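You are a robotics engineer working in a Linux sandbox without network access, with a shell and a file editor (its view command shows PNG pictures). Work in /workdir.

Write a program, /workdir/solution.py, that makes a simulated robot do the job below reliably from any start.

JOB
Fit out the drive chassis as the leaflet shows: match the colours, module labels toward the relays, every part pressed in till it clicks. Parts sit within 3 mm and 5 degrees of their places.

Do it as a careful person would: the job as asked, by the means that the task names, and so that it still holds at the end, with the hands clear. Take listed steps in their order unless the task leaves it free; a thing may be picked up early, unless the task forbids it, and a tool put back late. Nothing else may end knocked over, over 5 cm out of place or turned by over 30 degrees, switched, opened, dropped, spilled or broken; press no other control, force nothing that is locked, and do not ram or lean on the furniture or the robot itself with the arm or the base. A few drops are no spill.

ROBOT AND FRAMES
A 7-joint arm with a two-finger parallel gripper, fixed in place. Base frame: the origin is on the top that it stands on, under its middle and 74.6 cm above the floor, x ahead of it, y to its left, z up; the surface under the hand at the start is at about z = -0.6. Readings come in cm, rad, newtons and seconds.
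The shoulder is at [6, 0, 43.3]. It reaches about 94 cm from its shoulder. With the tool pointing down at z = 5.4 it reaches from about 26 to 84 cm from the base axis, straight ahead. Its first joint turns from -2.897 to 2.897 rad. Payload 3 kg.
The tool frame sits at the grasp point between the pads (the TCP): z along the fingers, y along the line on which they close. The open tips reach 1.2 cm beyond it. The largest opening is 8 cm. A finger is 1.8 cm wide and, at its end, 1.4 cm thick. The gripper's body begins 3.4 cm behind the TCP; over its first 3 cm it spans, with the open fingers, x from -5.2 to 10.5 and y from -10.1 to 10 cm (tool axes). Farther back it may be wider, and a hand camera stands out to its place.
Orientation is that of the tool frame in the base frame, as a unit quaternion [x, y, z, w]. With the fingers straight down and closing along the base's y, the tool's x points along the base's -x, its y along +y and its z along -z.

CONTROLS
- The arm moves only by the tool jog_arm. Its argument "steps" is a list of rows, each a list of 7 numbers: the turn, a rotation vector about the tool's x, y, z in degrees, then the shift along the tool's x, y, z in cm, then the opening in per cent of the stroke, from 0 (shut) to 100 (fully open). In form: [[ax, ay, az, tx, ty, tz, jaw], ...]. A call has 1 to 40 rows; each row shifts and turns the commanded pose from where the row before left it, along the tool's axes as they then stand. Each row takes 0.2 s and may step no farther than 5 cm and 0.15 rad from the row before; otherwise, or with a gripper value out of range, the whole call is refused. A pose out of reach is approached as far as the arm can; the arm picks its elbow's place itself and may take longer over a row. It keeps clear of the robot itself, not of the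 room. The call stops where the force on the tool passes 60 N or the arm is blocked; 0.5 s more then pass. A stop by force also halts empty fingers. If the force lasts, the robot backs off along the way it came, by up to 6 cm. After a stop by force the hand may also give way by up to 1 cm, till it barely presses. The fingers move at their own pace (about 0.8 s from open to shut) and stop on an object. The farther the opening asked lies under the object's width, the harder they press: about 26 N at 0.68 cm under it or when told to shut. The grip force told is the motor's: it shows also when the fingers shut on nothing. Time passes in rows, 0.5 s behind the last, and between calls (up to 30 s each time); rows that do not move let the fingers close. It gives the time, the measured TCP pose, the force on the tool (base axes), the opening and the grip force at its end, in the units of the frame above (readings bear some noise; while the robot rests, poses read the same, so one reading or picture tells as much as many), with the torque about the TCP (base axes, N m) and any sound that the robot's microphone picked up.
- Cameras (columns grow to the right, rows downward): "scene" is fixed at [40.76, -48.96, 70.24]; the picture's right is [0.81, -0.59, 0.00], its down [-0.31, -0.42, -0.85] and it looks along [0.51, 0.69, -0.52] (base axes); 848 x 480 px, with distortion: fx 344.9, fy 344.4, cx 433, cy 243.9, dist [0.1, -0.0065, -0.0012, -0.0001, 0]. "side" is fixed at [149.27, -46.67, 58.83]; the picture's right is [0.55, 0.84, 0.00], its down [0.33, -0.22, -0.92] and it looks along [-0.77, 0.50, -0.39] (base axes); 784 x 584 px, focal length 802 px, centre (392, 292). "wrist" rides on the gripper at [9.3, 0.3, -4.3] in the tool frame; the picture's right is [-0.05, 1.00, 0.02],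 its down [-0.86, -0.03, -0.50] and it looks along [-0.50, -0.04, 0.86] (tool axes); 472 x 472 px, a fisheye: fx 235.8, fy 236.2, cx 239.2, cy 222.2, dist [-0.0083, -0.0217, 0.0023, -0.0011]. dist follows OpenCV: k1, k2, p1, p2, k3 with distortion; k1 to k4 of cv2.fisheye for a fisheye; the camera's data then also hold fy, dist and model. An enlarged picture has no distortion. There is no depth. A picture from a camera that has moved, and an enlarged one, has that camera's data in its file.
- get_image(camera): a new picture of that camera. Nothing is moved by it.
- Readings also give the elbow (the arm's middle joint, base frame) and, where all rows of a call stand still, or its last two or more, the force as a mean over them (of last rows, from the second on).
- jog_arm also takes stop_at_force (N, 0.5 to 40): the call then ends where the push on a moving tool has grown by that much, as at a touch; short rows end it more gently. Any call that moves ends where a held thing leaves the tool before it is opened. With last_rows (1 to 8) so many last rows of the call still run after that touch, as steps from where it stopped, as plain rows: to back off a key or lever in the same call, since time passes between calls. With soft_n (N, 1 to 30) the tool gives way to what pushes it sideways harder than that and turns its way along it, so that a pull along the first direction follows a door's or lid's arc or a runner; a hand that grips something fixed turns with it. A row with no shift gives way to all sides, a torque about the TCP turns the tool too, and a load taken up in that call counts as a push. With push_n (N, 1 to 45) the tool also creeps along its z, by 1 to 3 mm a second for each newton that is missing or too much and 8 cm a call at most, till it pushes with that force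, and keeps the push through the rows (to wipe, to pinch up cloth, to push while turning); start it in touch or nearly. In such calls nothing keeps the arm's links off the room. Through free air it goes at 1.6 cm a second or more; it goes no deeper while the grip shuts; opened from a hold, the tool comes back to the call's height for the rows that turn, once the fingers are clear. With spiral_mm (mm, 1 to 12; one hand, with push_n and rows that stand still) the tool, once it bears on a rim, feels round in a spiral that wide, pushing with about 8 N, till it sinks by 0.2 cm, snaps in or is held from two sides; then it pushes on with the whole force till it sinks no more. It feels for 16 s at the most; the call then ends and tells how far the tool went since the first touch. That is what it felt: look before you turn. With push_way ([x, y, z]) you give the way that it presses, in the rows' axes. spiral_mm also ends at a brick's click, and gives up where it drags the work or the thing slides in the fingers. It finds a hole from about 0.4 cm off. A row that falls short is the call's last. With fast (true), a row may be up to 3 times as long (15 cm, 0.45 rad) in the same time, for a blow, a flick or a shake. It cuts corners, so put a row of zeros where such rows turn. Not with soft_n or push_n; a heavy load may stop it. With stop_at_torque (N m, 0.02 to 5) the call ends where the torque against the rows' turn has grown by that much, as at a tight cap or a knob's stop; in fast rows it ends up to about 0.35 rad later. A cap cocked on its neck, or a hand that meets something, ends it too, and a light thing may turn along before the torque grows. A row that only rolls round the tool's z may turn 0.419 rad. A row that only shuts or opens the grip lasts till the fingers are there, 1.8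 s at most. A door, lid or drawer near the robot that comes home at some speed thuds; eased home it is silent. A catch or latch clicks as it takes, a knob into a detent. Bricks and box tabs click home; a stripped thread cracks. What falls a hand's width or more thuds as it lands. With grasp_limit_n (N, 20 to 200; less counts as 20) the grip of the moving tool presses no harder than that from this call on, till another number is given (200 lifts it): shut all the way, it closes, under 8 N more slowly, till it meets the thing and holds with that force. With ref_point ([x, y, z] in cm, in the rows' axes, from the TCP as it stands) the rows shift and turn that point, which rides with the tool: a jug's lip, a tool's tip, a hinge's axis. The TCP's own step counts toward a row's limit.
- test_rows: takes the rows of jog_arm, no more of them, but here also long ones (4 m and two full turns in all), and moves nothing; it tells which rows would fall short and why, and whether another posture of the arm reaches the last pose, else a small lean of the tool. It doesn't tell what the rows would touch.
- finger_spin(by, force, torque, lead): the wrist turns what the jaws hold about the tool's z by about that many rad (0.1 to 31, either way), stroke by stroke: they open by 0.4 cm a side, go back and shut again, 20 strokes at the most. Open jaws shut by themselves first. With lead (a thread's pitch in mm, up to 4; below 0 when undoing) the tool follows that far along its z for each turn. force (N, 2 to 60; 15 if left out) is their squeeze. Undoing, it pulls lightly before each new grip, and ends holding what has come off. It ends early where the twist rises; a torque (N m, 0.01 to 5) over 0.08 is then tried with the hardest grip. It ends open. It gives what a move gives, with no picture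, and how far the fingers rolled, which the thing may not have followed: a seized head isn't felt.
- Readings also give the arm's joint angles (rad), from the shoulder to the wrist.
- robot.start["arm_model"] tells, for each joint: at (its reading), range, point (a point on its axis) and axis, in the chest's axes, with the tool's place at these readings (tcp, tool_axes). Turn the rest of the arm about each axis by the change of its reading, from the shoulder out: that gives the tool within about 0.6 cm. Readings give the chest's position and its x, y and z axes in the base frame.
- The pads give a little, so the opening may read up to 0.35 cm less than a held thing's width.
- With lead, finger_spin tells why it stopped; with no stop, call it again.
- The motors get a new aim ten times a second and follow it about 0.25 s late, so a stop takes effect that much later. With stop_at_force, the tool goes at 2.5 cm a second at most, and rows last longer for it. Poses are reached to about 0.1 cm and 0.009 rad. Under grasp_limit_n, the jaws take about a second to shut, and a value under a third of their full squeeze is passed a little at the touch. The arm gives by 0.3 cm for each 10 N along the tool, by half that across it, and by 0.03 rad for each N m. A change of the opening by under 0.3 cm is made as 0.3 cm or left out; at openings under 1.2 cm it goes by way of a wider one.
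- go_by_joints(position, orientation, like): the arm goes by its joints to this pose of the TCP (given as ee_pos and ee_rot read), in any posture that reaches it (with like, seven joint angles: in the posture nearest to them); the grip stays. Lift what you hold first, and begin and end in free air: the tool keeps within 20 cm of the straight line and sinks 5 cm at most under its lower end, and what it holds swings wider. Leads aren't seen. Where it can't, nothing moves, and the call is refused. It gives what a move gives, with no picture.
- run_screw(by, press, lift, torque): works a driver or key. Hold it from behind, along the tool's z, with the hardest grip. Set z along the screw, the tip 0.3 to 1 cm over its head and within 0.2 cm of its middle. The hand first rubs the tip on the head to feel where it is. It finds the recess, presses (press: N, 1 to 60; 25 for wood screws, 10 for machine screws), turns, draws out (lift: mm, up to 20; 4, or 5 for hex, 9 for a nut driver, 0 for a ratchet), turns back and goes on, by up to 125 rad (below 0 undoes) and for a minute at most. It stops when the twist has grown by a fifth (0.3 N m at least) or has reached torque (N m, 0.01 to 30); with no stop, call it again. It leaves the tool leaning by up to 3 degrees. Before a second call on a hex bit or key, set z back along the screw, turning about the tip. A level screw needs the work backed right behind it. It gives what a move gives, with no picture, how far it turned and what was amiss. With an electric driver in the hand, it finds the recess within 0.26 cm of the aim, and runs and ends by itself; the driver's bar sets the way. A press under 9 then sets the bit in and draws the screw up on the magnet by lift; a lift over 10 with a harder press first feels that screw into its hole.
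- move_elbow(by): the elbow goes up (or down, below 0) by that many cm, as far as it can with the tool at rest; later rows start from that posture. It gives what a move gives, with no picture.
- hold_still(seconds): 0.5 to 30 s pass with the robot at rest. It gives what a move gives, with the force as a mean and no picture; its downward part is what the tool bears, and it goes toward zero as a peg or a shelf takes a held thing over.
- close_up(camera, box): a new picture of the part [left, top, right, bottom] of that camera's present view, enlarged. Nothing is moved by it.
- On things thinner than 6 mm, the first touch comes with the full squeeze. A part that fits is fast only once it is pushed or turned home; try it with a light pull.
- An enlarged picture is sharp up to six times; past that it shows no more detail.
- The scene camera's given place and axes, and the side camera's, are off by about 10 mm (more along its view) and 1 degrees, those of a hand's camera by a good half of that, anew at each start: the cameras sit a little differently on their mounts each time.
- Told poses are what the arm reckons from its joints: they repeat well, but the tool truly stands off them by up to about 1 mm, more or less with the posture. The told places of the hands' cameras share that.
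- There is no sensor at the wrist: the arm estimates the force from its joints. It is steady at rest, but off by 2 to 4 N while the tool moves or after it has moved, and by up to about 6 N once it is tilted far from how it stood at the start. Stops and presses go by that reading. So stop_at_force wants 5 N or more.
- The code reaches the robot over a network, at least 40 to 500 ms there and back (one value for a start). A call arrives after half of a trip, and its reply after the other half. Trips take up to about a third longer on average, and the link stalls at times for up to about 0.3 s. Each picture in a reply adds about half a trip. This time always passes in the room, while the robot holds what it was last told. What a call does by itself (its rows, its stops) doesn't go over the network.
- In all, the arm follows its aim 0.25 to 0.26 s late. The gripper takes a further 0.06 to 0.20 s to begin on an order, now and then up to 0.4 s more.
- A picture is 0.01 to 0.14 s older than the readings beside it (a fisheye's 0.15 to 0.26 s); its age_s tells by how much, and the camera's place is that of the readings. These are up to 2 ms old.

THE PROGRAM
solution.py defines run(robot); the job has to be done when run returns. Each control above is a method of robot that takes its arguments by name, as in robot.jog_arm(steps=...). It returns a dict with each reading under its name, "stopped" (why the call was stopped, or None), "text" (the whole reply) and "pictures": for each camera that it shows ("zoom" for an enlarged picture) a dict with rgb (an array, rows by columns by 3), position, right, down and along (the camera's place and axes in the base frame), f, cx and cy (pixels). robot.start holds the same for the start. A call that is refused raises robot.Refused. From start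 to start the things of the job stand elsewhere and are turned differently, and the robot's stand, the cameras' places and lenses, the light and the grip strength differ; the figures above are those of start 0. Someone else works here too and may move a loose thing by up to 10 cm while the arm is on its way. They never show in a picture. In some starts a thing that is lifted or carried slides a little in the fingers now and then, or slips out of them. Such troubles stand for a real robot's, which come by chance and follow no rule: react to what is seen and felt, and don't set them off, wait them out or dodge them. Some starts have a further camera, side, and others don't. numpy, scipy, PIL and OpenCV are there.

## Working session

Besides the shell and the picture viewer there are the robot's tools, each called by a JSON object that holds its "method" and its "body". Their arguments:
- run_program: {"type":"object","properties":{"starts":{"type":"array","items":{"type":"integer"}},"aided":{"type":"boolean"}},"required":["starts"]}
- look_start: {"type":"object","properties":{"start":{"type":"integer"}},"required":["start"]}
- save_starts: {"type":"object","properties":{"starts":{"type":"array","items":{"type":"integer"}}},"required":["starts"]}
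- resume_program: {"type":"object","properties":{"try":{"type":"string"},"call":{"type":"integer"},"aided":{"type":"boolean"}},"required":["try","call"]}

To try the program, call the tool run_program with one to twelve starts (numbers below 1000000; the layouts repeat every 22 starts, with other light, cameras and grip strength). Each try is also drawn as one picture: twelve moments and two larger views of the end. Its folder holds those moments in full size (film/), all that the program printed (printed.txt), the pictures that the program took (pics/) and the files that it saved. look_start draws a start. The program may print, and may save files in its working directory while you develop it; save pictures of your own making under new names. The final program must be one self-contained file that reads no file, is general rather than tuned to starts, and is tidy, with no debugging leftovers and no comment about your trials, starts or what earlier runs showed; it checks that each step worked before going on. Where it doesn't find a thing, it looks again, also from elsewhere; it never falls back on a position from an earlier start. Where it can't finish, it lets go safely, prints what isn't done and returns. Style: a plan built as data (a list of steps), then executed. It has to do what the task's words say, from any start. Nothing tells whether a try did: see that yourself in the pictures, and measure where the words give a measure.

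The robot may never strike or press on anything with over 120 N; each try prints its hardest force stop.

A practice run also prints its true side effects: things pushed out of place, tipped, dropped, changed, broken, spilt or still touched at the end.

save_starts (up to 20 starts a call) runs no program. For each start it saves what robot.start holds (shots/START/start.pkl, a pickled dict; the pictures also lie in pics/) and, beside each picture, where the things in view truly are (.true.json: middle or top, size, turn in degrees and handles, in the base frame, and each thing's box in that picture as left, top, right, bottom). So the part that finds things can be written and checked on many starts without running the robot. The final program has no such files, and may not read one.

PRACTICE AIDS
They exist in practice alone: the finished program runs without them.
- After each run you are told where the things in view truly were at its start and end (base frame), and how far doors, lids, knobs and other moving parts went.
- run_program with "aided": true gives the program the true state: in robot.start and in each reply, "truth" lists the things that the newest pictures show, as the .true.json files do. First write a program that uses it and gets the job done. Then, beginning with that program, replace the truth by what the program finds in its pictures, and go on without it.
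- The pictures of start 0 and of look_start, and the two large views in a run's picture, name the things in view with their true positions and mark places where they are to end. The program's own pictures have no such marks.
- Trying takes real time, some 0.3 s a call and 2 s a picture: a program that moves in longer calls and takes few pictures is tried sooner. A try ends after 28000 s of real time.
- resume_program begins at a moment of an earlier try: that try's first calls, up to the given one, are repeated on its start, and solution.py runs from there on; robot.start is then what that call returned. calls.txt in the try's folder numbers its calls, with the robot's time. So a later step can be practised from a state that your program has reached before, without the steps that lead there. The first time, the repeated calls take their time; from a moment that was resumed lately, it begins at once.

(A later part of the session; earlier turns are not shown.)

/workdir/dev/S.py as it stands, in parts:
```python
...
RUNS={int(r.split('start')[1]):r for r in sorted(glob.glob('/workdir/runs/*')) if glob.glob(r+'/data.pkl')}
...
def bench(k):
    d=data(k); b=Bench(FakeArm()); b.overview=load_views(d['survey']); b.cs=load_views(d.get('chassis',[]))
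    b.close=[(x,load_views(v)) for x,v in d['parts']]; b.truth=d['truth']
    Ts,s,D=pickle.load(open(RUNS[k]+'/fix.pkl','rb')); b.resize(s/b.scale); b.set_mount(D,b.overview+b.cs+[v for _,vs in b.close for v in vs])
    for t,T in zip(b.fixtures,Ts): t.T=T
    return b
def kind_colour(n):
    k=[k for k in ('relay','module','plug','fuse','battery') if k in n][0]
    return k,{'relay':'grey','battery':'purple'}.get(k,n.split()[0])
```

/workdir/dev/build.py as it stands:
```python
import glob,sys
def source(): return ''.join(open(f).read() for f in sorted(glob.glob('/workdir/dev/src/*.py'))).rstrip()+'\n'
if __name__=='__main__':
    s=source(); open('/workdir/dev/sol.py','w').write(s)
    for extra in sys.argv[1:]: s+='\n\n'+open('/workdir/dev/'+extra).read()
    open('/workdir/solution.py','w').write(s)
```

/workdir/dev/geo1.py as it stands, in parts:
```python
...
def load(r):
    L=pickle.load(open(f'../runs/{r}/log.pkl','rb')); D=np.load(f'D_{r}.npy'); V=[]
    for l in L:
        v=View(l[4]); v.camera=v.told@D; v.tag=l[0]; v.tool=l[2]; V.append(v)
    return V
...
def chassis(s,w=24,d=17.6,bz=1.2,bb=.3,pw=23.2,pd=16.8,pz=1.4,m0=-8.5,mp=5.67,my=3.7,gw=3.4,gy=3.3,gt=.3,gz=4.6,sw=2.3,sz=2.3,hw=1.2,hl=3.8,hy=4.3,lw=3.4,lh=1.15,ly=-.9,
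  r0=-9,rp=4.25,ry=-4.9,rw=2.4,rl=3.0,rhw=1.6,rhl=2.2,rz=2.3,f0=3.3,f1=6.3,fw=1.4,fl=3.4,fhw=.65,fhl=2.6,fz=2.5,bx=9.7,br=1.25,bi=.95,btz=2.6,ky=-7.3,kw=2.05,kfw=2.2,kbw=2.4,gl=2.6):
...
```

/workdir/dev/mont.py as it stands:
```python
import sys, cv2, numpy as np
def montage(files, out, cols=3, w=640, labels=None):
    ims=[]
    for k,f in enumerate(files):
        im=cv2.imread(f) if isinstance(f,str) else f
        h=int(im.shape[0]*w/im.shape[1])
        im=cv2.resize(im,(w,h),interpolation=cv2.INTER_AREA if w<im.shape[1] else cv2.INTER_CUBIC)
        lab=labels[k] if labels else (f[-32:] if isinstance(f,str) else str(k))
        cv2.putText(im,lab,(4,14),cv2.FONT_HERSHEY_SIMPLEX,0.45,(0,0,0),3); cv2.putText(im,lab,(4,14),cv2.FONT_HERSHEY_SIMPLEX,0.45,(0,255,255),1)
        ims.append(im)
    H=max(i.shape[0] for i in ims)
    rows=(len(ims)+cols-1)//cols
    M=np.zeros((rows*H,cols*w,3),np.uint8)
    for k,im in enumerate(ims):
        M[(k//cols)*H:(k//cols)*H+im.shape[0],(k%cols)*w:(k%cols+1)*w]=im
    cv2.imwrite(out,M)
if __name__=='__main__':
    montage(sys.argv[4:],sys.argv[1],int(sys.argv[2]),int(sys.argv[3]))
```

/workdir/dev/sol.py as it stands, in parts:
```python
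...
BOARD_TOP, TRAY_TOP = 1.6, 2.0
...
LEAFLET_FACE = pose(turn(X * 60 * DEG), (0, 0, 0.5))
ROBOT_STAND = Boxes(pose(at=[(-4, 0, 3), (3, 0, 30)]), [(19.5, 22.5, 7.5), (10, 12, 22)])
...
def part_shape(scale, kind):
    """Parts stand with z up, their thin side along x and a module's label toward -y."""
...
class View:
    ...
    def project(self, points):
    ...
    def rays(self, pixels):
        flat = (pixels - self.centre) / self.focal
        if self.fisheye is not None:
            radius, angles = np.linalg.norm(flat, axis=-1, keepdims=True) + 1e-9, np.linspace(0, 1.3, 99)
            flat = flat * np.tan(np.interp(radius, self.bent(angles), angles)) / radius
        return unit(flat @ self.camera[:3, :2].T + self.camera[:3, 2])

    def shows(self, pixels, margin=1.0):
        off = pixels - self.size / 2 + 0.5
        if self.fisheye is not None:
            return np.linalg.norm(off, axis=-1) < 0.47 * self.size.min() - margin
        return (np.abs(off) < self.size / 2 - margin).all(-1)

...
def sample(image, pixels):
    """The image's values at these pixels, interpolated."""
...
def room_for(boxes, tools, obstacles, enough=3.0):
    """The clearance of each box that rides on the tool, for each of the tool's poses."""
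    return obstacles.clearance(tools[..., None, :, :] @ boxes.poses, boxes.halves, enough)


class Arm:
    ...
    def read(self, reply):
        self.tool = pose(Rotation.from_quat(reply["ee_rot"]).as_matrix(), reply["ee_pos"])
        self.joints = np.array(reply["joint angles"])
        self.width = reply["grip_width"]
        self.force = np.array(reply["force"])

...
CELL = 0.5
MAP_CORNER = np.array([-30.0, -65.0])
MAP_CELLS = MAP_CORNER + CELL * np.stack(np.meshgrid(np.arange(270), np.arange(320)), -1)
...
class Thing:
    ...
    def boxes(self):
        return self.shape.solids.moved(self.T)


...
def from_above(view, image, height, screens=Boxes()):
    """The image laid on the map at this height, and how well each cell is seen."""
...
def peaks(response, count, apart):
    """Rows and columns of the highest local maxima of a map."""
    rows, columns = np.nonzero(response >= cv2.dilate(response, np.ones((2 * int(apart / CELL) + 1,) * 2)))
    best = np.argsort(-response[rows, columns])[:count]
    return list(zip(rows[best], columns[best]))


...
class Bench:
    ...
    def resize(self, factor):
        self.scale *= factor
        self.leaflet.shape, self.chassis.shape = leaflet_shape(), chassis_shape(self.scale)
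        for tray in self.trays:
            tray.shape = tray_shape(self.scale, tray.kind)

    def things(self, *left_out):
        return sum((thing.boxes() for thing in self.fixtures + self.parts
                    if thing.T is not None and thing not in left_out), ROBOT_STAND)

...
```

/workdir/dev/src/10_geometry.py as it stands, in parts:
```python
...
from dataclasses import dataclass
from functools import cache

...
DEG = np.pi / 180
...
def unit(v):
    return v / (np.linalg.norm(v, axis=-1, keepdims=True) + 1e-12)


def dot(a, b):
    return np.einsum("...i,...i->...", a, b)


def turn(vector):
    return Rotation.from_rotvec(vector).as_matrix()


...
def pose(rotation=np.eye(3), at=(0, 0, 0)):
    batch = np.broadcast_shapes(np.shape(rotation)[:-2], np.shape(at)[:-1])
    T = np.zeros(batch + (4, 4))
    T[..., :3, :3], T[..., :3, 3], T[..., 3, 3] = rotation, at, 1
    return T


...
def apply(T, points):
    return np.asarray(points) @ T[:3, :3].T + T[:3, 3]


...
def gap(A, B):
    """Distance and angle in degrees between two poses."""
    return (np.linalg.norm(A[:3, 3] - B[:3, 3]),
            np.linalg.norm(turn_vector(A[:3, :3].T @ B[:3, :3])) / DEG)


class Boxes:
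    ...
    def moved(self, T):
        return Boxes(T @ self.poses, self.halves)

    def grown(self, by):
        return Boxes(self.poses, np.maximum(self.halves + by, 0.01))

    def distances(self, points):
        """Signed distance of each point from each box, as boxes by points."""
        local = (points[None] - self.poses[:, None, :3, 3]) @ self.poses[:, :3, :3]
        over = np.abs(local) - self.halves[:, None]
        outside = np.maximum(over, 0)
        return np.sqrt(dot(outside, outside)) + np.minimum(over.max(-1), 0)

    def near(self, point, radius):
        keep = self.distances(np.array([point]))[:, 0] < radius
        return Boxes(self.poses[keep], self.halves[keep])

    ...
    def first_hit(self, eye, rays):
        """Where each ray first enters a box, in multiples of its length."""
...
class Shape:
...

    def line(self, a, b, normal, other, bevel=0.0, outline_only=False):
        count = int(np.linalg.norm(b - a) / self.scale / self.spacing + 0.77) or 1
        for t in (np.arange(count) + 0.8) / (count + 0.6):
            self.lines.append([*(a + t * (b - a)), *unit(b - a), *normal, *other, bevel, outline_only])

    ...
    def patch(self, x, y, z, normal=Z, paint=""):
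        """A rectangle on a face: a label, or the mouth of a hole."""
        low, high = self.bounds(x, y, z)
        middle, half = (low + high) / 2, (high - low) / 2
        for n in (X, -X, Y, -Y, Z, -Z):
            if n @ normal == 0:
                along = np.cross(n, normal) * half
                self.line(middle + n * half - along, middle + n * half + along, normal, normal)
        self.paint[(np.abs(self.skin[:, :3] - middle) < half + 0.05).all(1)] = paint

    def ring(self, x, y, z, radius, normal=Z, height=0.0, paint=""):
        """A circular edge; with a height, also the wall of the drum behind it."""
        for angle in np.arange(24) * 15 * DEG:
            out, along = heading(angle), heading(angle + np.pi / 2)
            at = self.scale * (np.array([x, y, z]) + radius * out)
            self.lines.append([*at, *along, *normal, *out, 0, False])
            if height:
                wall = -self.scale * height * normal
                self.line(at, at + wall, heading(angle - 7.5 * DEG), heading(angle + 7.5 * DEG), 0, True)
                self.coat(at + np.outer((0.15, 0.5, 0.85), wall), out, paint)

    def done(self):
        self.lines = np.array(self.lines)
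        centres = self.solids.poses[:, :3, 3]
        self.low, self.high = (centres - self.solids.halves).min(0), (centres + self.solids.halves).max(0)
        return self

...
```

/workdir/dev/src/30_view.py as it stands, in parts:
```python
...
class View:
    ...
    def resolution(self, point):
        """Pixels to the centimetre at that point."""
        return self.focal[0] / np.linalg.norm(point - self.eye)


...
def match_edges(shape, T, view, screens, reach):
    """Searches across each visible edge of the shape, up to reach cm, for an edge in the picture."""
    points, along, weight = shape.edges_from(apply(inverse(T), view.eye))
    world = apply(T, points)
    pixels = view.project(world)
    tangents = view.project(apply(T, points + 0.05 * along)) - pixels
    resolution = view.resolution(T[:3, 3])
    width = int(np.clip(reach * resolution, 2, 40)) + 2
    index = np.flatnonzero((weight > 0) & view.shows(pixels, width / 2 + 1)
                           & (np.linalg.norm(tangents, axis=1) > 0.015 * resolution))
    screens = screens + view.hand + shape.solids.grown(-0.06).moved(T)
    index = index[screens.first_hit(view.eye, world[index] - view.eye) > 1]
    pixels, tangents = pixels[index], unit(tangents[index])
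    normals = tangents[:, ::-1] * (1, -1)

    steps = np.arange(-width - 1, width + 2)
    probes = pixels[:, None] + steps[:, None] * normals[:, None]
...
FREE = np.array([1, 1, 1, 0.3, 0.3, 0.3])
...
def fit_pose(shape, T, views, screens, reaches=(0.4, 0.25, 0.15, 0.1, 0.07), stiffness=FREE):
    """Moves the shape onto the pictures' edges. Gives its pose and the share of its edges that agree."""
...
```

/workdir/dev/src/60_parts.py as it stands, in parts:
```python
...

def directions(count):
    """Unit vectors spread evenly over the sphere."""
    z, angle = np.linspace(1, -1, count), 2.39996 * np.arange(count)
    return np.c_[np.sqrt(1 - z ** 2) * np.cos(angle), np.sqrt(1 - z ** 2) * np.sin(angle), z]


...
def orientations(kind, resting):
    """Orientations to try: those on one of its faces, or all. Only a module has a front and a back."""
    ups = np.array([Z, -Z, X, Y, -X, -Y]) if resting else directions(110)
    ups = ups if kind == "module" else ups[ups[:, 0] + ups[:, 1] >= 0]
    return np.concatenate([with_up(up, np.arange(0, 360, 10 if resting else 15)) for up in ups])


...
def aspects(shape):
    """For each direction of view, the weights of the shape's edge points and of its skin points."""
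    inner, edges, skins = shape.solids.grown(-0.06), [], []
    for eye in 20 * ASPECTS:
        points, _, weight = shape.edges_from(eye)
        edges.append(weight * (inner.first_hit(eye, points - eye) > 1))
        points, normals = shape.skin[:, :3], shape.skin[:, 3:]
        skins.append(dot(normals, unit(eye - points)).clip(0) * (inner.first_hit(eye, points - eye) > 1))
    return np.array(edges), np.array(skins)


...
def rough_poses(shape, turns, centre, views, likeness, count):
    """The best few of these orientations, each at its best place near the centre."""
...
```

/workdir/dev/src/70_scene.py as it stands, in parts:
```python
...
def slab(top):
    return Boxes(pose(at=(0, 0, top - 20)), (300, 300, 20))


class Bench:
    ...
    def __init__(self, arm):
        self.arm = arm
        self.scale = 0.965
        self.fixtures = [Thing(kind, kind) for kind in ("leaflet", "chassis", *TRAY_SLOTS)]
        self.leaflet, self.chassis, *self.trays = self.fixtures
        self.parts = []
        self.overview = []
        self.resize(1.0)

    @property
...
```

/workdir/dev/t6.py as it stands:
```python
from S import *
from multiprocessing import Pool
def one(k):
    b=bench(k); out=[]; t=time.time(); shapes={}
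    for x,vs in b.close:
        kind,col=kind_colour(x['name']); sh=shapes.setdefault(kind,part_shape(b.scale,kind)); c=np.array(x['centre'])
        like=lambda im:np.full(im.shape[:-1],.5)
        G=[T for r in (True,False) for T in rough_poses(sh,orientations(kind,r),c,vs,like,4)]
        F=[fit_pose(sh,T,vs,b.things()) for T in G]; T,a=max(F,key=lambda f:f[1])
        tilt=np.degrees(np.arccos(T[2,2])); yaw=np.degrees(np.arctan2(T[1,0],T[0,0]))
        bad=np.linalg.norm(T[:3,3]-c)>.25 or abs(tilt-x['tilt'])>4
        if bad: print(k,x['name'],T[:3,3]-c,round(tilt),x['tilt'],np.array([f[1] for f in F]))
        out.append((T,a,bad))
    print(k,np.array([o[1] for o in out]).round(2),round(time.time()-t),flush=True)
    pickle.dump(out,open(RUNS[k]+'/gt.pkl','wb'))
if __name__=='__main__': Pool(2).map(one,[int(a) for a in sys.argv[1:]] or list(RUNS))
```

```bash
cd /workdir/dev
python3 - <<'EOF'
p='src/60_parts.py'; s=open(p).read()
s=s.replace('''    inner, edges, skins = shape.solids.grown(-0.06), [], []
''','''    inner, edges, skins = shape.solids.grown(-0.06), [], []
    no_vent = shape.lines[:, 6] * shape.lines[:, 9] < 0.99
''').replace("edges.append(weight * (inner","edges.append(no_vent * weight * (inner")
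open(p,'w').write(s)
EOF
export OMP_NUM_THREADS=1 OPENBLAS_NUM_THREADS=1; python3 t6.py 2>&1 | tail -40
cat > t5.py <<'EOF'
from S import *
def white(b):
    g=np.array([(x,y,0) for x in np.arange(-20,20.1,1) for y in np.arange(1,29.1,1)]); P=apply(b.leaflet.T@LEAFLET_FACE,g); n=(b.leaflet.T@LEAFLET_FACE)[:3,2]
    W=[]
    for v in b.overview:
        px=v.project(P); ok=v.shows(px)&(unit(v.eye-P)@n>.3)
        if ok.sum()<100: continue
        c=sample(v.rgb,px[ok]).astype(float); c=c[(c.min(1)>np.percentile(c.min(1),50))&(c.max(1)<250)]
        if len(c)>20: m=np.median(c,0); W.append(m/m.mean())
    return np.median(W,0)
R=[]
for k in RUNS:
    b=bench(k)
    if not b.close: continue
    w=white(b); gt=pickle.load(open(RUNS[k]+'/gt.pkl','rb'))
    for (x,vs),(T,a,bad) in zip(b.close,gt):
        kind,col=kind_colour(x['name']); b.parts.append(Thing(x['name'],kind,col,part_shape(b.scale,kind),T))
    for (x,vs),(T,a,bad),p in zip(b.close,gt,b.parts):
        if bad: continue
        for v in vs+b.overview:
            P=apply(T,p.shape.skin[:,:3]); N=p.shape.skin[:,3:]@T[:3,:3].T; px=v.project(P)
            ok=v.shows(px,3)&(dot(N,unit(v.eye-P))>.35)&(p.shape.paint=='body')&((b.things(p)+v.hand+p.boxes().grown(-.06)).first_hit(v.eye,P-v.eye)>1)
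            if v.fisheye is not None: continue
            for up in (0,1):
                o=ok&((N[:,2]>.7)==up)
                if o.sum()>=3: R.append((k,p.colour,up,np.median(sample(v.rgb,px[o]),0),w,np.median(v.rgb)))
        for v in vs:
            px=np.random.uniform(20,450,(6,2)); r=v.rays(px); h=b.things().grown(.3).first_hit(v.eye,r); hh=v.hand.grown(.5).first_hit(v.eye,r)
            t=b.things(*b.trays).grown(.3).first_hit(v.eye,r); tr=(b.trays[0].boxes()+b.trays[1].boxes()).grown(-.2).first_hit(v.eye,r)
            for i in range(6):
                if np.isinf(hh[i]) and np.isinf(t[i]) and (np.isinf(h[i]) or np.isfinite(tr[i])): R.append((k,'mat' if np.isinf(h[i]) else 'tray',1,sample(cv2.blur(v.rgb,(7,7)),px[i:i+1])[0].astype(float),w,np.median(v.rgb)))
pickle.dump(R,open('cols.pkl','wb'))
EOF
python3 t5.py; cat > t7.py <<'EOF'
from S import *
R=pickle.load(open('cols.pkl','rb'))
C={'white':(255,255,255),'grey':(130,130,130),'orange':(0,140,255),'yellow':(0,255,255),'teal':(200,200,0),'red':(0,0,255),'blue':(255,60,0),'purple':(255,0,200),'mat':(0,150,0),'tray':(200,140,100)}
ims=[]
for wb in (0,1):
    im=np.zeros((900,900,3),np.uint8); cv2.line(im,(450,0),(450,900),(60,60,60)); cv2.line(im,(0,450),(900,450),(60,60,60))
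    for r in (100,200,300,400): cv2.circle(im,(450,450),r,(50,50,50))
    for k,c,up,rgb,w,med in R:
        h,s,v=cv2.cvtColor((rgb/(w if wb else 1)/255).astype('f4')[None,None],cv2.COLOR_RGB2HSV)[0,0]
        cv2.circle(im,(int(450+500*s*np.cos(h*DEG)),int(450-500*s*np.sin(h*DEG))),2 if up else 1,C[c],-1)
    ims.append(im)
montage(ims,'../pics/m1.png',2,900)
for c in C:
  for up in (1,0):
    A=np.array([[*cv2.cvtColor((r[3]/r[4]/255).astype('f4')[None,None],cv2.COLOR_RGB2HSV)[0,0],r[3].max()/r[5]] for r in R if r[1]==c and r[2]==up])
    if len(A):
        if c=='red': A[:,0]=(A[:,0]+180)%360-180
        print(c,up,len(A),*np.percentile(A,[1,50,99],axis=0).T.round(2))
EOF
python3 t7.py
```

```text
111 [0.92 0.99 0.95 0.98 0.82 0.96 0.88 0.91 0.98 0.99 0.94 0.96 0.84 0.96] 8
110 [0.92 0.91 0.96 0.97 0.89 0.96 0.79 0.91 0.86 0.95 0.85 0.94 0.93 0.92] 8
113 [0.94 0.96 0.91 0.96 0.87 0.86 0.9  0.97 0.87 0.95 0.84 0.81 0.91 0.9 ] 8
112 [0.93 0.96 0.94 0.96 0.89 0.9  0.84 0.86 0.95 0.83 0.92 0.87 0.96 0.92] 8
114 teal terminal plug [ 0.424  0.112 -0.305] 9 90 [0.44  0.424 0.461 0.642 0.572 0.425 0.419 0.475]
114 [0.91 0.96 0.96 0.93 0.89 0.9  0.64 0.9  0.89 0.95 0.94 0.88 0.88 0.96] 8
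115 [] 0
116 [0.93 0.95 0.93 0.96 0.89 0.97 0.95 0.97 0.84 0.97 0.89 0.85 0.96 0.96] 8
118 [0.99 0.9  0.95 0.99 0.78 0.84 0.86 0.91 0.96 0.83 0.94 0.89 0.93 0.79] 8
117 [0.98 0.97 0.92 0.94 0.89 0.9  0.88 0.98 0.86 0.97 0.98 0.91 0.83 0.93] 8
122 [] 0
125 [] 0
119 [0.95 0.95 0.99 0.98 0.93 0.86 0.93 0.89 0.95 0.98 0.97 0.97 0.83 0.94] 8
129 [0.93 0.96 0.88 0.82 0.96 0.98 0.88 0.88 0.99 0.91 0.92 0.97 0.9  0.93] 8
131 orange drive module [-0.323  0.413  0.03 ] 89 103 [0.36  0.485 0.321 0.502 0.38  0.377 0.405 0.499]
131 [0.87 0.93 0.92 0.5  0.85 0.87 0.94 0.98 0.96 0.86 0.97 0.87 0.86 0.8 ] 8
white 1 161 [ 49.28 191.34 239.22] [0.02 0.06 0.12] [0.77 0.96 1.08] [1.45 1.85 2.3 ]
white 0 96 [ 24.8  179.09 323.86] [0.02 0.09 0.29] [0.24 0.47 0.84] [0.52 1.01 1.75]
grey 1 242 [189.59 207.24 228.95] [0.08 0.12 0.18] [0.53 0.71 0.92] [1.09 1.38 1.85]
grey 0 133 [167.85 209.28 234.52] [0.07 0.26 0.39] [0.15 0.35 0.53] [0.3  0.69 1.02]
orange 1 144 [22.73 30.5  36.5 ] [0.34 0.55 0.75] [0.74 0.89 1.01] [1.35 1.84 2.25]
orange 0 95 [ 14.16  25.23 311.63] [0.22 0.73 0.88] [0.27 0.45 0.75] [0.51 0.92 1.71]
yellow 1 164 [49.16 54.82 65.74] [0.31 0.5  0.81] [0.74 0.9  1.01] [1.35 1.79 2.42]
yellow 0 99 [41.84 48.56 55.51] [0.5  0.73 0.93] [0.3  0.5  0.77] [0.56 1.02 1.71]
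teal 1 153 [179.69 185.8  197.45] [0.42 0.56 0.73] [0.56 0.74 0.93] [1.1 1.5 1.8]
teal 0 102 [168.37 185.31 197.71] [0.51 0.74 0.86] [0.17 0.32 0.55] [0.34 0.66 1.35]
red 1 87 [-30.52   2.44   9.35] [0.14 0.7  0.87] [0.64 0.8  0.97] [1.15 1.62 2.04]
red 0 40 [-8.82  4.52 16.7 ] [0.53 0.75 0.88] [0.16 0.45 0.71] [0.31 0.92 1.29]
blue 1 87 [213.01 224.45 230.94] [0.25 0.71 0.83] [0.68 0.86 1.05] [1.06 1.63 2.05]
blue 0 44 [217.13 225.25 229.76] [0.66 0.8  0.92] [0.21 0.43 0.67] [0.44 0.86 1.34]
purple 0 47 [240.99 249.64 258.95] [0.54 0.61 0.66] [0.28 0.45 0.54] [0.57 0.84 1.12]
mat 1 923 [140.88 159.08 177.94] [0.16 0.26 0.38] [0.28 0.54 0.75] [0.63 1.16 1.44]
tray 1 949 [207.02 213.28 219.78] [0.35 0.44 0.56] [0.17 0.68 0.84] [0.38 1.37 1.82]
```

View /workdir/pics/m1.png

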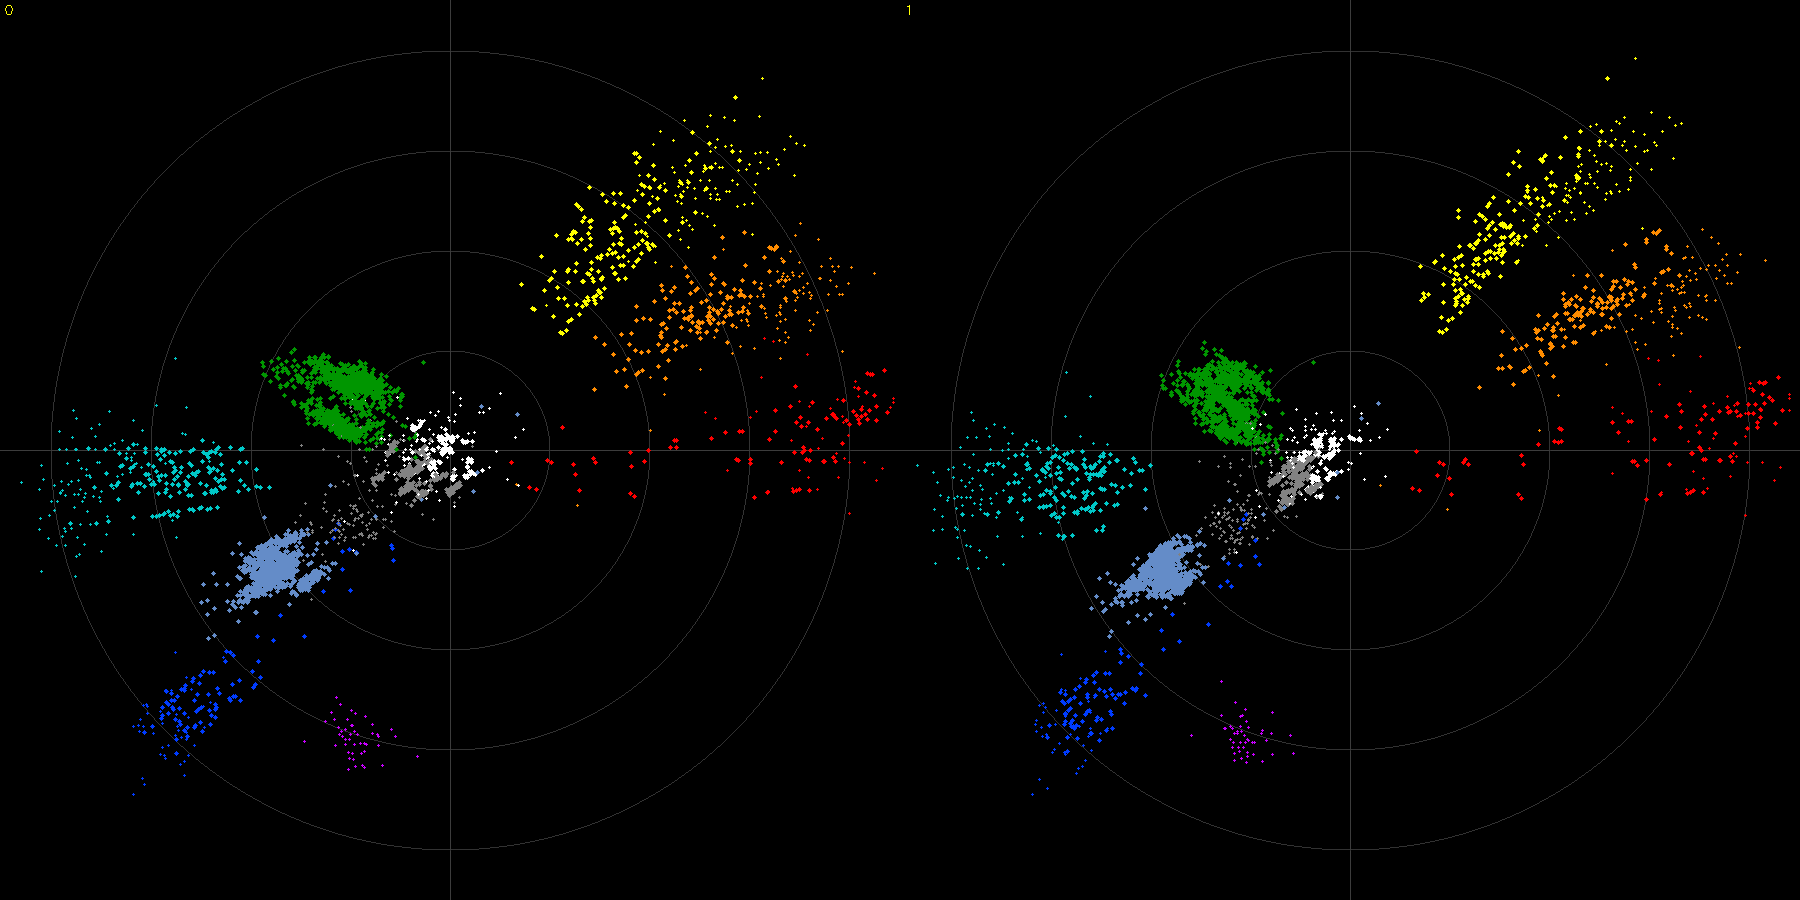

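```bash
cd /workdir/dev
python3 - <<'EOF'
p='src/10_geometry.py'; s=open(p).read()
s=s.replace("def line(self, a, b, normal, other, bevel=0.0, outline_only=False):","def line(self, a, b, normal, other, bevel=0.0, outline_only=False, fine=False):")
s=s.replace("*other, bevel, outline_only])","*other, bevel, outline_only, fine])")
s=s.replace("middle + n * half + along, normal, normal)","middle + n * half + along, normal, normal, fine=fine)")
s=s.replace('''        middle, half = (low + high) / 2, (high - low) / 2
        for n in (X, -X, Y, -Y, Z, -Z):
''','''        middle, half = (low + high) / 2, (high - low) / 2
        fine = np.median(half) < 0.15
        for n in (X, -X, Y, -Y, Z, -Z):
''')
s=s.replace("*normal, *out, 0, False])","*normal, *out, 0, False, False])")
s=s.replace("        self.lines = np.array(self.lines)\n","        self.lines = np.array(self.lines)\n        self.fine = self.lines[:, 14] > 0\n")
open(p,'w').write(s)
p='src/30_view.py'; s=open(p).read()
s=s.replace("index = np.flatnonzero((weight > 0) & view.shows","index = np.flatnonzero((weight > 0) & ~(shape.fine & (reach > 0.2)) & view.shows")
open(p,'w').write(s)
p='src/60_parts.py'; s=open(p).read()
s=s.replace("    no_vent = shape.lines[:, 6] * shape.lines[:, 9] < 0.99\n","").replace("no_vent * weight","~shape.fine * weight")
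s=s.replace('''def directions(count):''','''TINTS = {
    "yellow": [(56, 0.35), (54, 0.55), (48, 0.75)],
    "orange": [(29, 0.37), (30, 0.55), (24, 0.75)],
    "red": [(357, 0.45), (2, 0.65), (5, 0.85)],
    "teal": [(187, 0.46), (186, 0.6), (185, 0.78)],
    "blue": [(225, 0.66), (225, 0.8)],
    "purple": [(250, 0.58)],
    "neutral": [(0, 0.0), (207, 0.11), (212, 0.24)],
}


def chroma(hue, saturation):
    return saturation * np.exp(1j * DEG * hue)


class Palette:
    """Tells the parts' colours from each other and from the mat and the trays, by hue and saturation."""

    def __init__(self, white, backgrounds):
        self.white = 255 * white / white.mean()
        self.tints = {name: [chroma(*tint) for tint in tints] for name, tints in TINTS.items()}
        self.tints["background"] = [self.split(rgb)[0] for rgb in backgrounds]

    def split(self, rgb):
        hsv = cv2.cvtColor((rgb / self.white).astype(np.float32).reshape(-1, 1, 3), cv2.COLOR_RGB2HSV).reshape(rgb.shape)
        return chroma(hsv[..., 0], hsv[..., 1]), hsv[..., 2]

    def likeness(self, colour, rgb):
        """From 0 to 1, how much the pixels look like the colour."""
        if not rgb.size:
            return np.zeros(rgb.shape[:-1])
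        tint, value = self.split(rgb)
        away = {name: np.min([np.abs(tint - t) for t in tints], 0) for name, tints in self.tints.items()}
        own = away.pop(colour if colour in away else "neutral")
        darkest = {"white": 0.4, "grey": 0.2, "blue": 0.22}.get(colour, 0.15)
        return np.clip(0.5 + 10 * (np.min(list(away.values()), 0) - own), 0, 1) * np.clip(2 * value / darkest - 1.5, 0, 1)


def colour_share(part, T, views, screens, palette):
    """The share of the part's visible body that has its colour in the views."""
    body = part.shape.skin[part.shape.paint == "body"]
    points, normals = apply(T, body[:, :3]), body[:, 3:] @ T[:3, :3].T
    screens, total, weights = screens + part.shape.solids.grown(-0.06).moved(T), 0, 1
    for view in views:
        pixels = view.project(points)
        weight = (dot(normals, unit(view.eye - points)).clip(0) * view.shows(pixels)
                  * ((screens + view.hand).first_hit(view.eye, points - view.eye) > 1))
        total, weights = total + weight @ palette.likeness(part.colour, sample(view.rgb, pixels)), weights + weight.sum()
    return total / weights


def directions(count):''')
open(p,'w').write(s)

p='src/70_scene.py'; s=open(p).read()
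s=s.rstrip()+'''

    def colours_at(self, points, screens):
        """What the overview shows at these points, wherever it sees them."""
        found = []
        for view in self.overview:
            pixels = view.project(points)
            seen = view.shows(pixels) & ((screens + view.hand).first_hit(view.eye, points - view.eye) > 0.995)
            found.append(sample(view.rgb, pixels[seen]))
        return np.concatenate(found)

    def learn_palette(self):
        grid = np.array(list(itertools.product(np.arange(-20, 21), np.arange(-14, 15), [0])))
        paper = self.colours_at(apply(self.leaflet.T @ LEAFLET_FACE, grid + 15 * Y), self.things())
        paper = paper[(paper.min(1) > np.median(paper.min(1))) & (paper.max(1) < 250)]
        mat = self.colours_at(apply(self.chassis.T, 1.5 * grid), self.things())
        tray = self.colours_at(apply(self.trays[0].T, 0.4 * grid + TRAY_TOP * Z), self.things())
        self.palette = Palette(np.median(paper, 0), [np.median(mat, 0), np.median(tray, 0)])

    def map_colours(self, views):
        """Lays the views on the map, at the heights that parts reach to."""
        screens = ROBOT_STAND + self.leaflet.boxes() + self.trays[0].boxes() + self.trays[1].boxes()
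        return {height: [from_above(view, cv2.blur(view.rgb, (3, 3)), height, screens) for view in views]
                for height in self.table + np.array([1.2, 2.4, 3.8, 6.0])}

    def spots(self, part, maps, count):
        """Places that have a patch of the part's colour and size and no other part, the best first."""
        size, found = (2.0 if part.kind == "module" else 0.7) / CELL, []
        for height, layers in maps.items():
            total, weights = np.zeros((2,) + MAP_CELLS.shape[:2])
            for laid, weight in layers:
                seen = weight > 0.3
                total[seen] += weight[seen] ** 2 * self.palette.likeness(part.colour, laid[seen])
                weights[seen] += weight[seen] ** 2
            share = (total / (weights + 0.2)) ** 2
            response = cv2.GaussianBlur(share, (0, 0), size) - cv2.GaussianBlur(share, (0, 0), 3 * size)
            found += [(response[cell], np.array([*MAP_CELLS[cell], height - 0.6])) for cell in peaks(response, 30, 1.5)]
        taken = sum((other.boxes() for other in self.parts if other.T is not None and other is not part), ROBOT_STAND)
        chosen = []
        for response, point in sorted(found, key=lambda spot: -spot[0]):
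            if (response > 0.02 and taken.distances(point[None]).min() > 0.3
                    and all(np.linalg.norm((point - other) * (1, 1, 0.8)) > 2.5 for other in chosen)):
                chosen.append(point)
        return chosen[:count]

    def showing(self, point, views):
        """The sharpest few of the views that see the point."""
        def sees(view):
            hidden = (ROBOT_STAND + self.leaflet.boxes() + view.hand).first_hit(view.eye, (point - view.eye)[None])[0] < 0.97
            return view.shows(view.project(point), 2 * view.resolution(point)) and not hidden
        return sorted(filter(sees, views), key=lambda view: -view.resolution(point))[:4]

    def fit_part(self, part, T, views, reaches=None, stiffness=FREE):
        """Fits the part from this pose. Gives its pose and a score from 0 to 1 by edges, colour and support."""
        screens = self.things(part).near(T[:3, 3], 30)
        reaches = reaches or (0.8, 0.55, 0.4, 0.25, 0.15, 0.1, 0.07)[0 if part.kind == "module" else 2:]
        sharpest = max(view.resolution(T[:3, 3]) for view in views)
        T, agreement = fit_pose(part.shape, T, views, screens, np.maximum(reaches, 1.5 / sharpest), stiffness)
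        sunk = -room_for(part.shape.solids, T, slab(self.table)).min()
        colour = colour_share(part, T, views, screens, self.palette)
        return T, agreement * min(1, colour / 0.5) * np.clip(1.3 - sunk, 0, 1)

    def recognise(self, part, point, views):
        """Searches the views for the part near the point, however it lies. Gives its pose and score."""
        best = None, 0.0
        for resting in (True, False):
            if views and best[1] < 0.85:
                guesses = rough_poses(part.shape, orientations(part.kind, resting), point, views,
                                      partial(self.palette.likeness, part.colour), 5)
                best = max([best] + [self.fit_part(part, T, views) for T in guesses], key=lambda fit: fit[1])
        return best


'''
s=s.replace("        self.overview = []\n","        self.overview = []\n        self.palette = None\n")
open(p,'w').write(s)
EOF
sed -i 's/^from functools import cache/from functools import cache, partial/' src/10_geometry.py
cat >> S.py <<'EOF'
def make_parts(b):
    sh={k:part_shape(b.scale,k) for k in ('module','plug','relay','fuse','battery')}; C=('white','orange','yellow','teal')
    L=[('module',c) for c in C]+[('plug',c) for c in C]+[('relay','grey')]*3+[('fuse','red'),('fuse','blue'),('battery','purple')]
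    b.parts=[Thing(f'{c} {k}',k,c,sh[k]) for k,c in L]
def sym_gap(kind,A,B):
    if kind=='battery': return np.linalg.norm(A[:3,3]-B[:3,3]),np.degrees(np.arccos(min(1,A[:3,2]@B[:3,2])))
    return min([gap(A,B)]+([gap(A@pose(turn(Z*np.pi)),B)] if kind!='module' else []),key=lambda g:g[1])
EOF
cat > t8.py <<'EOF'
from S import *
from multiprocessing import Pool
def one(k):
    b=bench(k); t=time.time(); b.learn_palette(); make_parts(b); maps=b.map_colours(b.overview); out=f'{k} '; 
    gt=pickle.load(open(RUNS[k]+'/gt.pkl','rb'))
    for p in b.parts:
        tr=[x for x in b.truth if 'chassis' not in x['name'] and kind_colour(x['name'])==(p.kind,p.colour)]
        best=(None,0); wrong=0
        for i,pt in enumerate(b.spots(p,maps,6)):
            T,s=b.recognise(p,pt,b.showing(pt,b.overview))
            if s>best[1]: best=(T,s,i)
            if T is not None and min(np.linalg.norm(T[:3,3]-x['centre']) for x in tr)>2: wrong=max(wrong,s)
            if s>.7: break
        p.T=best[0]
        if p.T is None: out+=f'[{p.name} NONE] '; continue
        x=min(tr,key=lambda x:np.linalg.norm(p.T[:3,3]-x['centre'])); e=np.linalg.norm(p.T[:3,3]-x['centre']); et=abs(np.degrees(np.arccos(p.T[2,2]))-x['tilt'])
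        out+=f'{best[1]:.2f}'+(f'#{best[2]}' if best[2] else '')+(f'(w{wrong:.2f})' if wrong else '')+(f'[{p.name} {e:.2f} {et:.0f}]' if e>.3 or et>6 else '')+' '
    print(out,round(time.time()-t),flush=True)
if __name__=='__main__': Pool(2).map(one,[int(a) for a in sys.argv[1:]] or list(RUNS))
EOF
export OMP_NUM_THREADS=1 OPENBLAS_NUM_THREADS=1; python3 t8.py 2>&1 | tail -40
```

```text
110 0.84 0.90 0.93 0.83 0.86 0.95 0.74 0.78 0.78#1 0.77#1[grey relay 0.38 4] 0.67(w0.59) 0.79[red fuse 0.09 12] 0.79[blue fuse 0.12 11] 0.67#1[purple battery 0.78 3]  20
111 0.74#3(w0.15) 0.84#1(w0.31) 0.82 0.91 0.73#1(w0.63)[white plug 0.49 55] 0.77[orange plug 0.22 11] 0.94 0.85 0.74 0.68(w0.63) 0.73 0.84[red fuse 0.10 6] 0.91#1(w0.69)[blue fuse 0.52 2] 0.61#1(w0.61)[purple battery 40.62 179]  24
112 0.90 0.89 0.81 0.89 0.72 0.79#1[orange plug 1.38 77] 0.97 0.86 0.74 0.70(w0.50) 0.76 0.78[red fuse 0.16 8] 0.85 [purple battery NONE]  16
113 0.83#5(w0.41) 0.76 0.93 0.90 0.92[white plug 0.13 6] 0.85 0.97 0.83 0.87#2(w0.38) 0.81#2(w0.38) 0.76#2(w0.38) 0.72[red fuse 0.23 13] 0.70[blue fuse 0.10 6] [purple battery NONE]  22
114 0.69(w0.66) 0.91 0.92 0.91 0.85 0.84[orange plug 0.11 7] 0.87 0.89 0.75 0.77 0.75 0.86 0.82 0.67  17
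116 0.80#5(w0.44) 0.83 0.82 0.91 0.88 0.82 0.83 0.72 0.69(w0.65)[grey relay 0.96 5] 0.65#2(w0.65)[grey relay 10.35 86] 0.64(w0.60) 0.74 0.75[blue fuse 0.11 6] 0.73  32
115 0.66(w0.17)[white module 0.53 1] 0.89[orange module 0.64 0] 0.90[yellow module 0.67 0] 0.65#1(w0.12)[teal module 0.62 3] 0.92[white plug 1.07 55] 0.72[orange plug 0.45 2] 0.94[yellow plug 0.68 5] 0.78[teal plug 0.65 1] 0.80#4(w0.54)[grey relay 0.37 3] 0.55#5(w0.55)[grey relay 34.85 90] 0.54#2(w0.54)[grey relay 15.02 33] 0.88[red fuse 0.68 9] 0.95[blue fuse 0.45 6] 0.60[purple battery 0.67 0]  34
117 0.48#4(w0.48)[white module 21.42 174] 0.80 0.86 0.91 0.79 0.92 0.99 0.84 0.74 0.67#2(w0.67)[grey relay 1.77 2] 0.67(w0.67)[grey relay 40.04 28] 0.83[red fuse 0.08 6] 0.79 0.51(w0.49)[purple battery 0.32 1]  28
118 0.64#2(w0.17)[white module 0.79 168] 0.86[orange module 0.41 3] 0.71 0.52#1(w0.10) 0.79#2(w0.79)[white plug 8.96 7] 0.75#1(w0.75)[orange plug 3.53 72] 0.92 0.68(w0.66) 0.62#1(w0.61) 0.74#1(w0.43) 0.65#1(w0.61) 0.73 0.77#1(w0.63)[blue fuse 0.16 12] 0.66  41
122 0.63#2(w0.42)[white module 0.34 0] 0.92 0.88 0.91 0.83#2(w0.83)[white plug 22.74 34] 0.83 0.96 0.81[teal plug 0.37 2] 0.80#2(w0.25)[grey relay 0.31 1] 0.82#2(w0.25)[grey relay 1.02 4] 0.73#3(w0.25)[grey relay 0.31 1] 0.95[red fuse 0.19 12] 0.90 0.73[purple battery 0.36 1]  25
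119 0.87#5(w0.41) 0.87 0.89 0.89 0.78#1(w0.62)[white plug 1.36 80] 0.79[orange plug 0.42 35] 0.94[yellow plug 0.22 10] 0.79 0.67(w0.65) 0.71 0.65#4(w0.65)[grey relay 22.17 90] 0.98 0.85 0.55  25
125 0.55#3(w0.33)[white module 0.75 5] 0.78[orange module 0.96 1] 0.83[yellow module 0.99 1] 0.77[teal module 0.93 0] 0.86#5(w0.86)[white plug 55.41 85] 0.72[orange plug 0.86 2] 0.96[yellow plug 1.04 0] 0.77[teal plug 0.98 4] 0.74#1(w0.63)[grey relay 0.94 1] 0.74#1(w0.63)[grey relay 0.99 0] 0.71#2(w0.71)[grey relay 41.14 63] 0.83[red fuse 0.98 4] 0.74[blue fuse 0.95 3] 0.47[purple battery 0.64 1]  26
129 0.81#2(w0.23) 0.76 0.82 0.86 0.83 0.80 0.96 0.78 0.79 0.75#1(w0.38) 0.74#1(w0.38) 0.79 0.85 0.82  17
131 0.63#5(w0.15) 0.94 0.89 0.76 0.72#5(w0.68)[white plug 1.32 81] 0.82 0.86[yellow plug 0.28 9] 0.64#1(w0.57)[teal plug 1.09 22] 0.78#2(w0.50) 0.75#2(w0.50) 0.60#3(w0.60)[grey relay 19.44 92] 0.75[red fuse 0.11 7] 0.80 0.58  32
```

```bash
cd /workdir/dev
cat > t9.py <<'EOF'
from S import *
ims=[]
for k in map(int,sys.argv[1:]):
    b=bench(k); b.learn_palette(); make_parts(b); maps=b.map_colours(b.overview); hs=list(maps)
    for h,col in ((hs[1],None),(hs[3],None),(hs[1],'white'),(hs[2],'purple')):
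        total,weights=np.zeros(MAP_CELLS.shape[:2]+(3,)),np.zeros(MAP_CELLS.shape[:2]+(1,))
        for laid,w in maps[h]:
            w=((w>.3)*w**2)[...,None]; total+=w*(laid[...,::-1] if col is None else 255*b.palette.likeness(col,laid)[...,None]); weights+=w
        im=cv2.resize((total/(weights+.2)).astype('u1'),None,fx=2,fy=2)
        if col:
            for p,c in ((b.parts[0],(0,0,255)),(b.parts[4],(0,255,0))) if col=='white' else [(b.parts[-1],(0,0,255))]:
                for i,pt in enumerate(b.spots(p,maps,8)): cv2.putText(im,str(i),tuple(((pt[:2]-MAP_CORNER)*4).astype(int).tolist()),0,.5,c,2)
        ims.append(im[40:-30,60:])
montage(ims,'../pics/m1.png',4,480)
EOF
python3 t9.py 117 131
```

```text
(no output)
```

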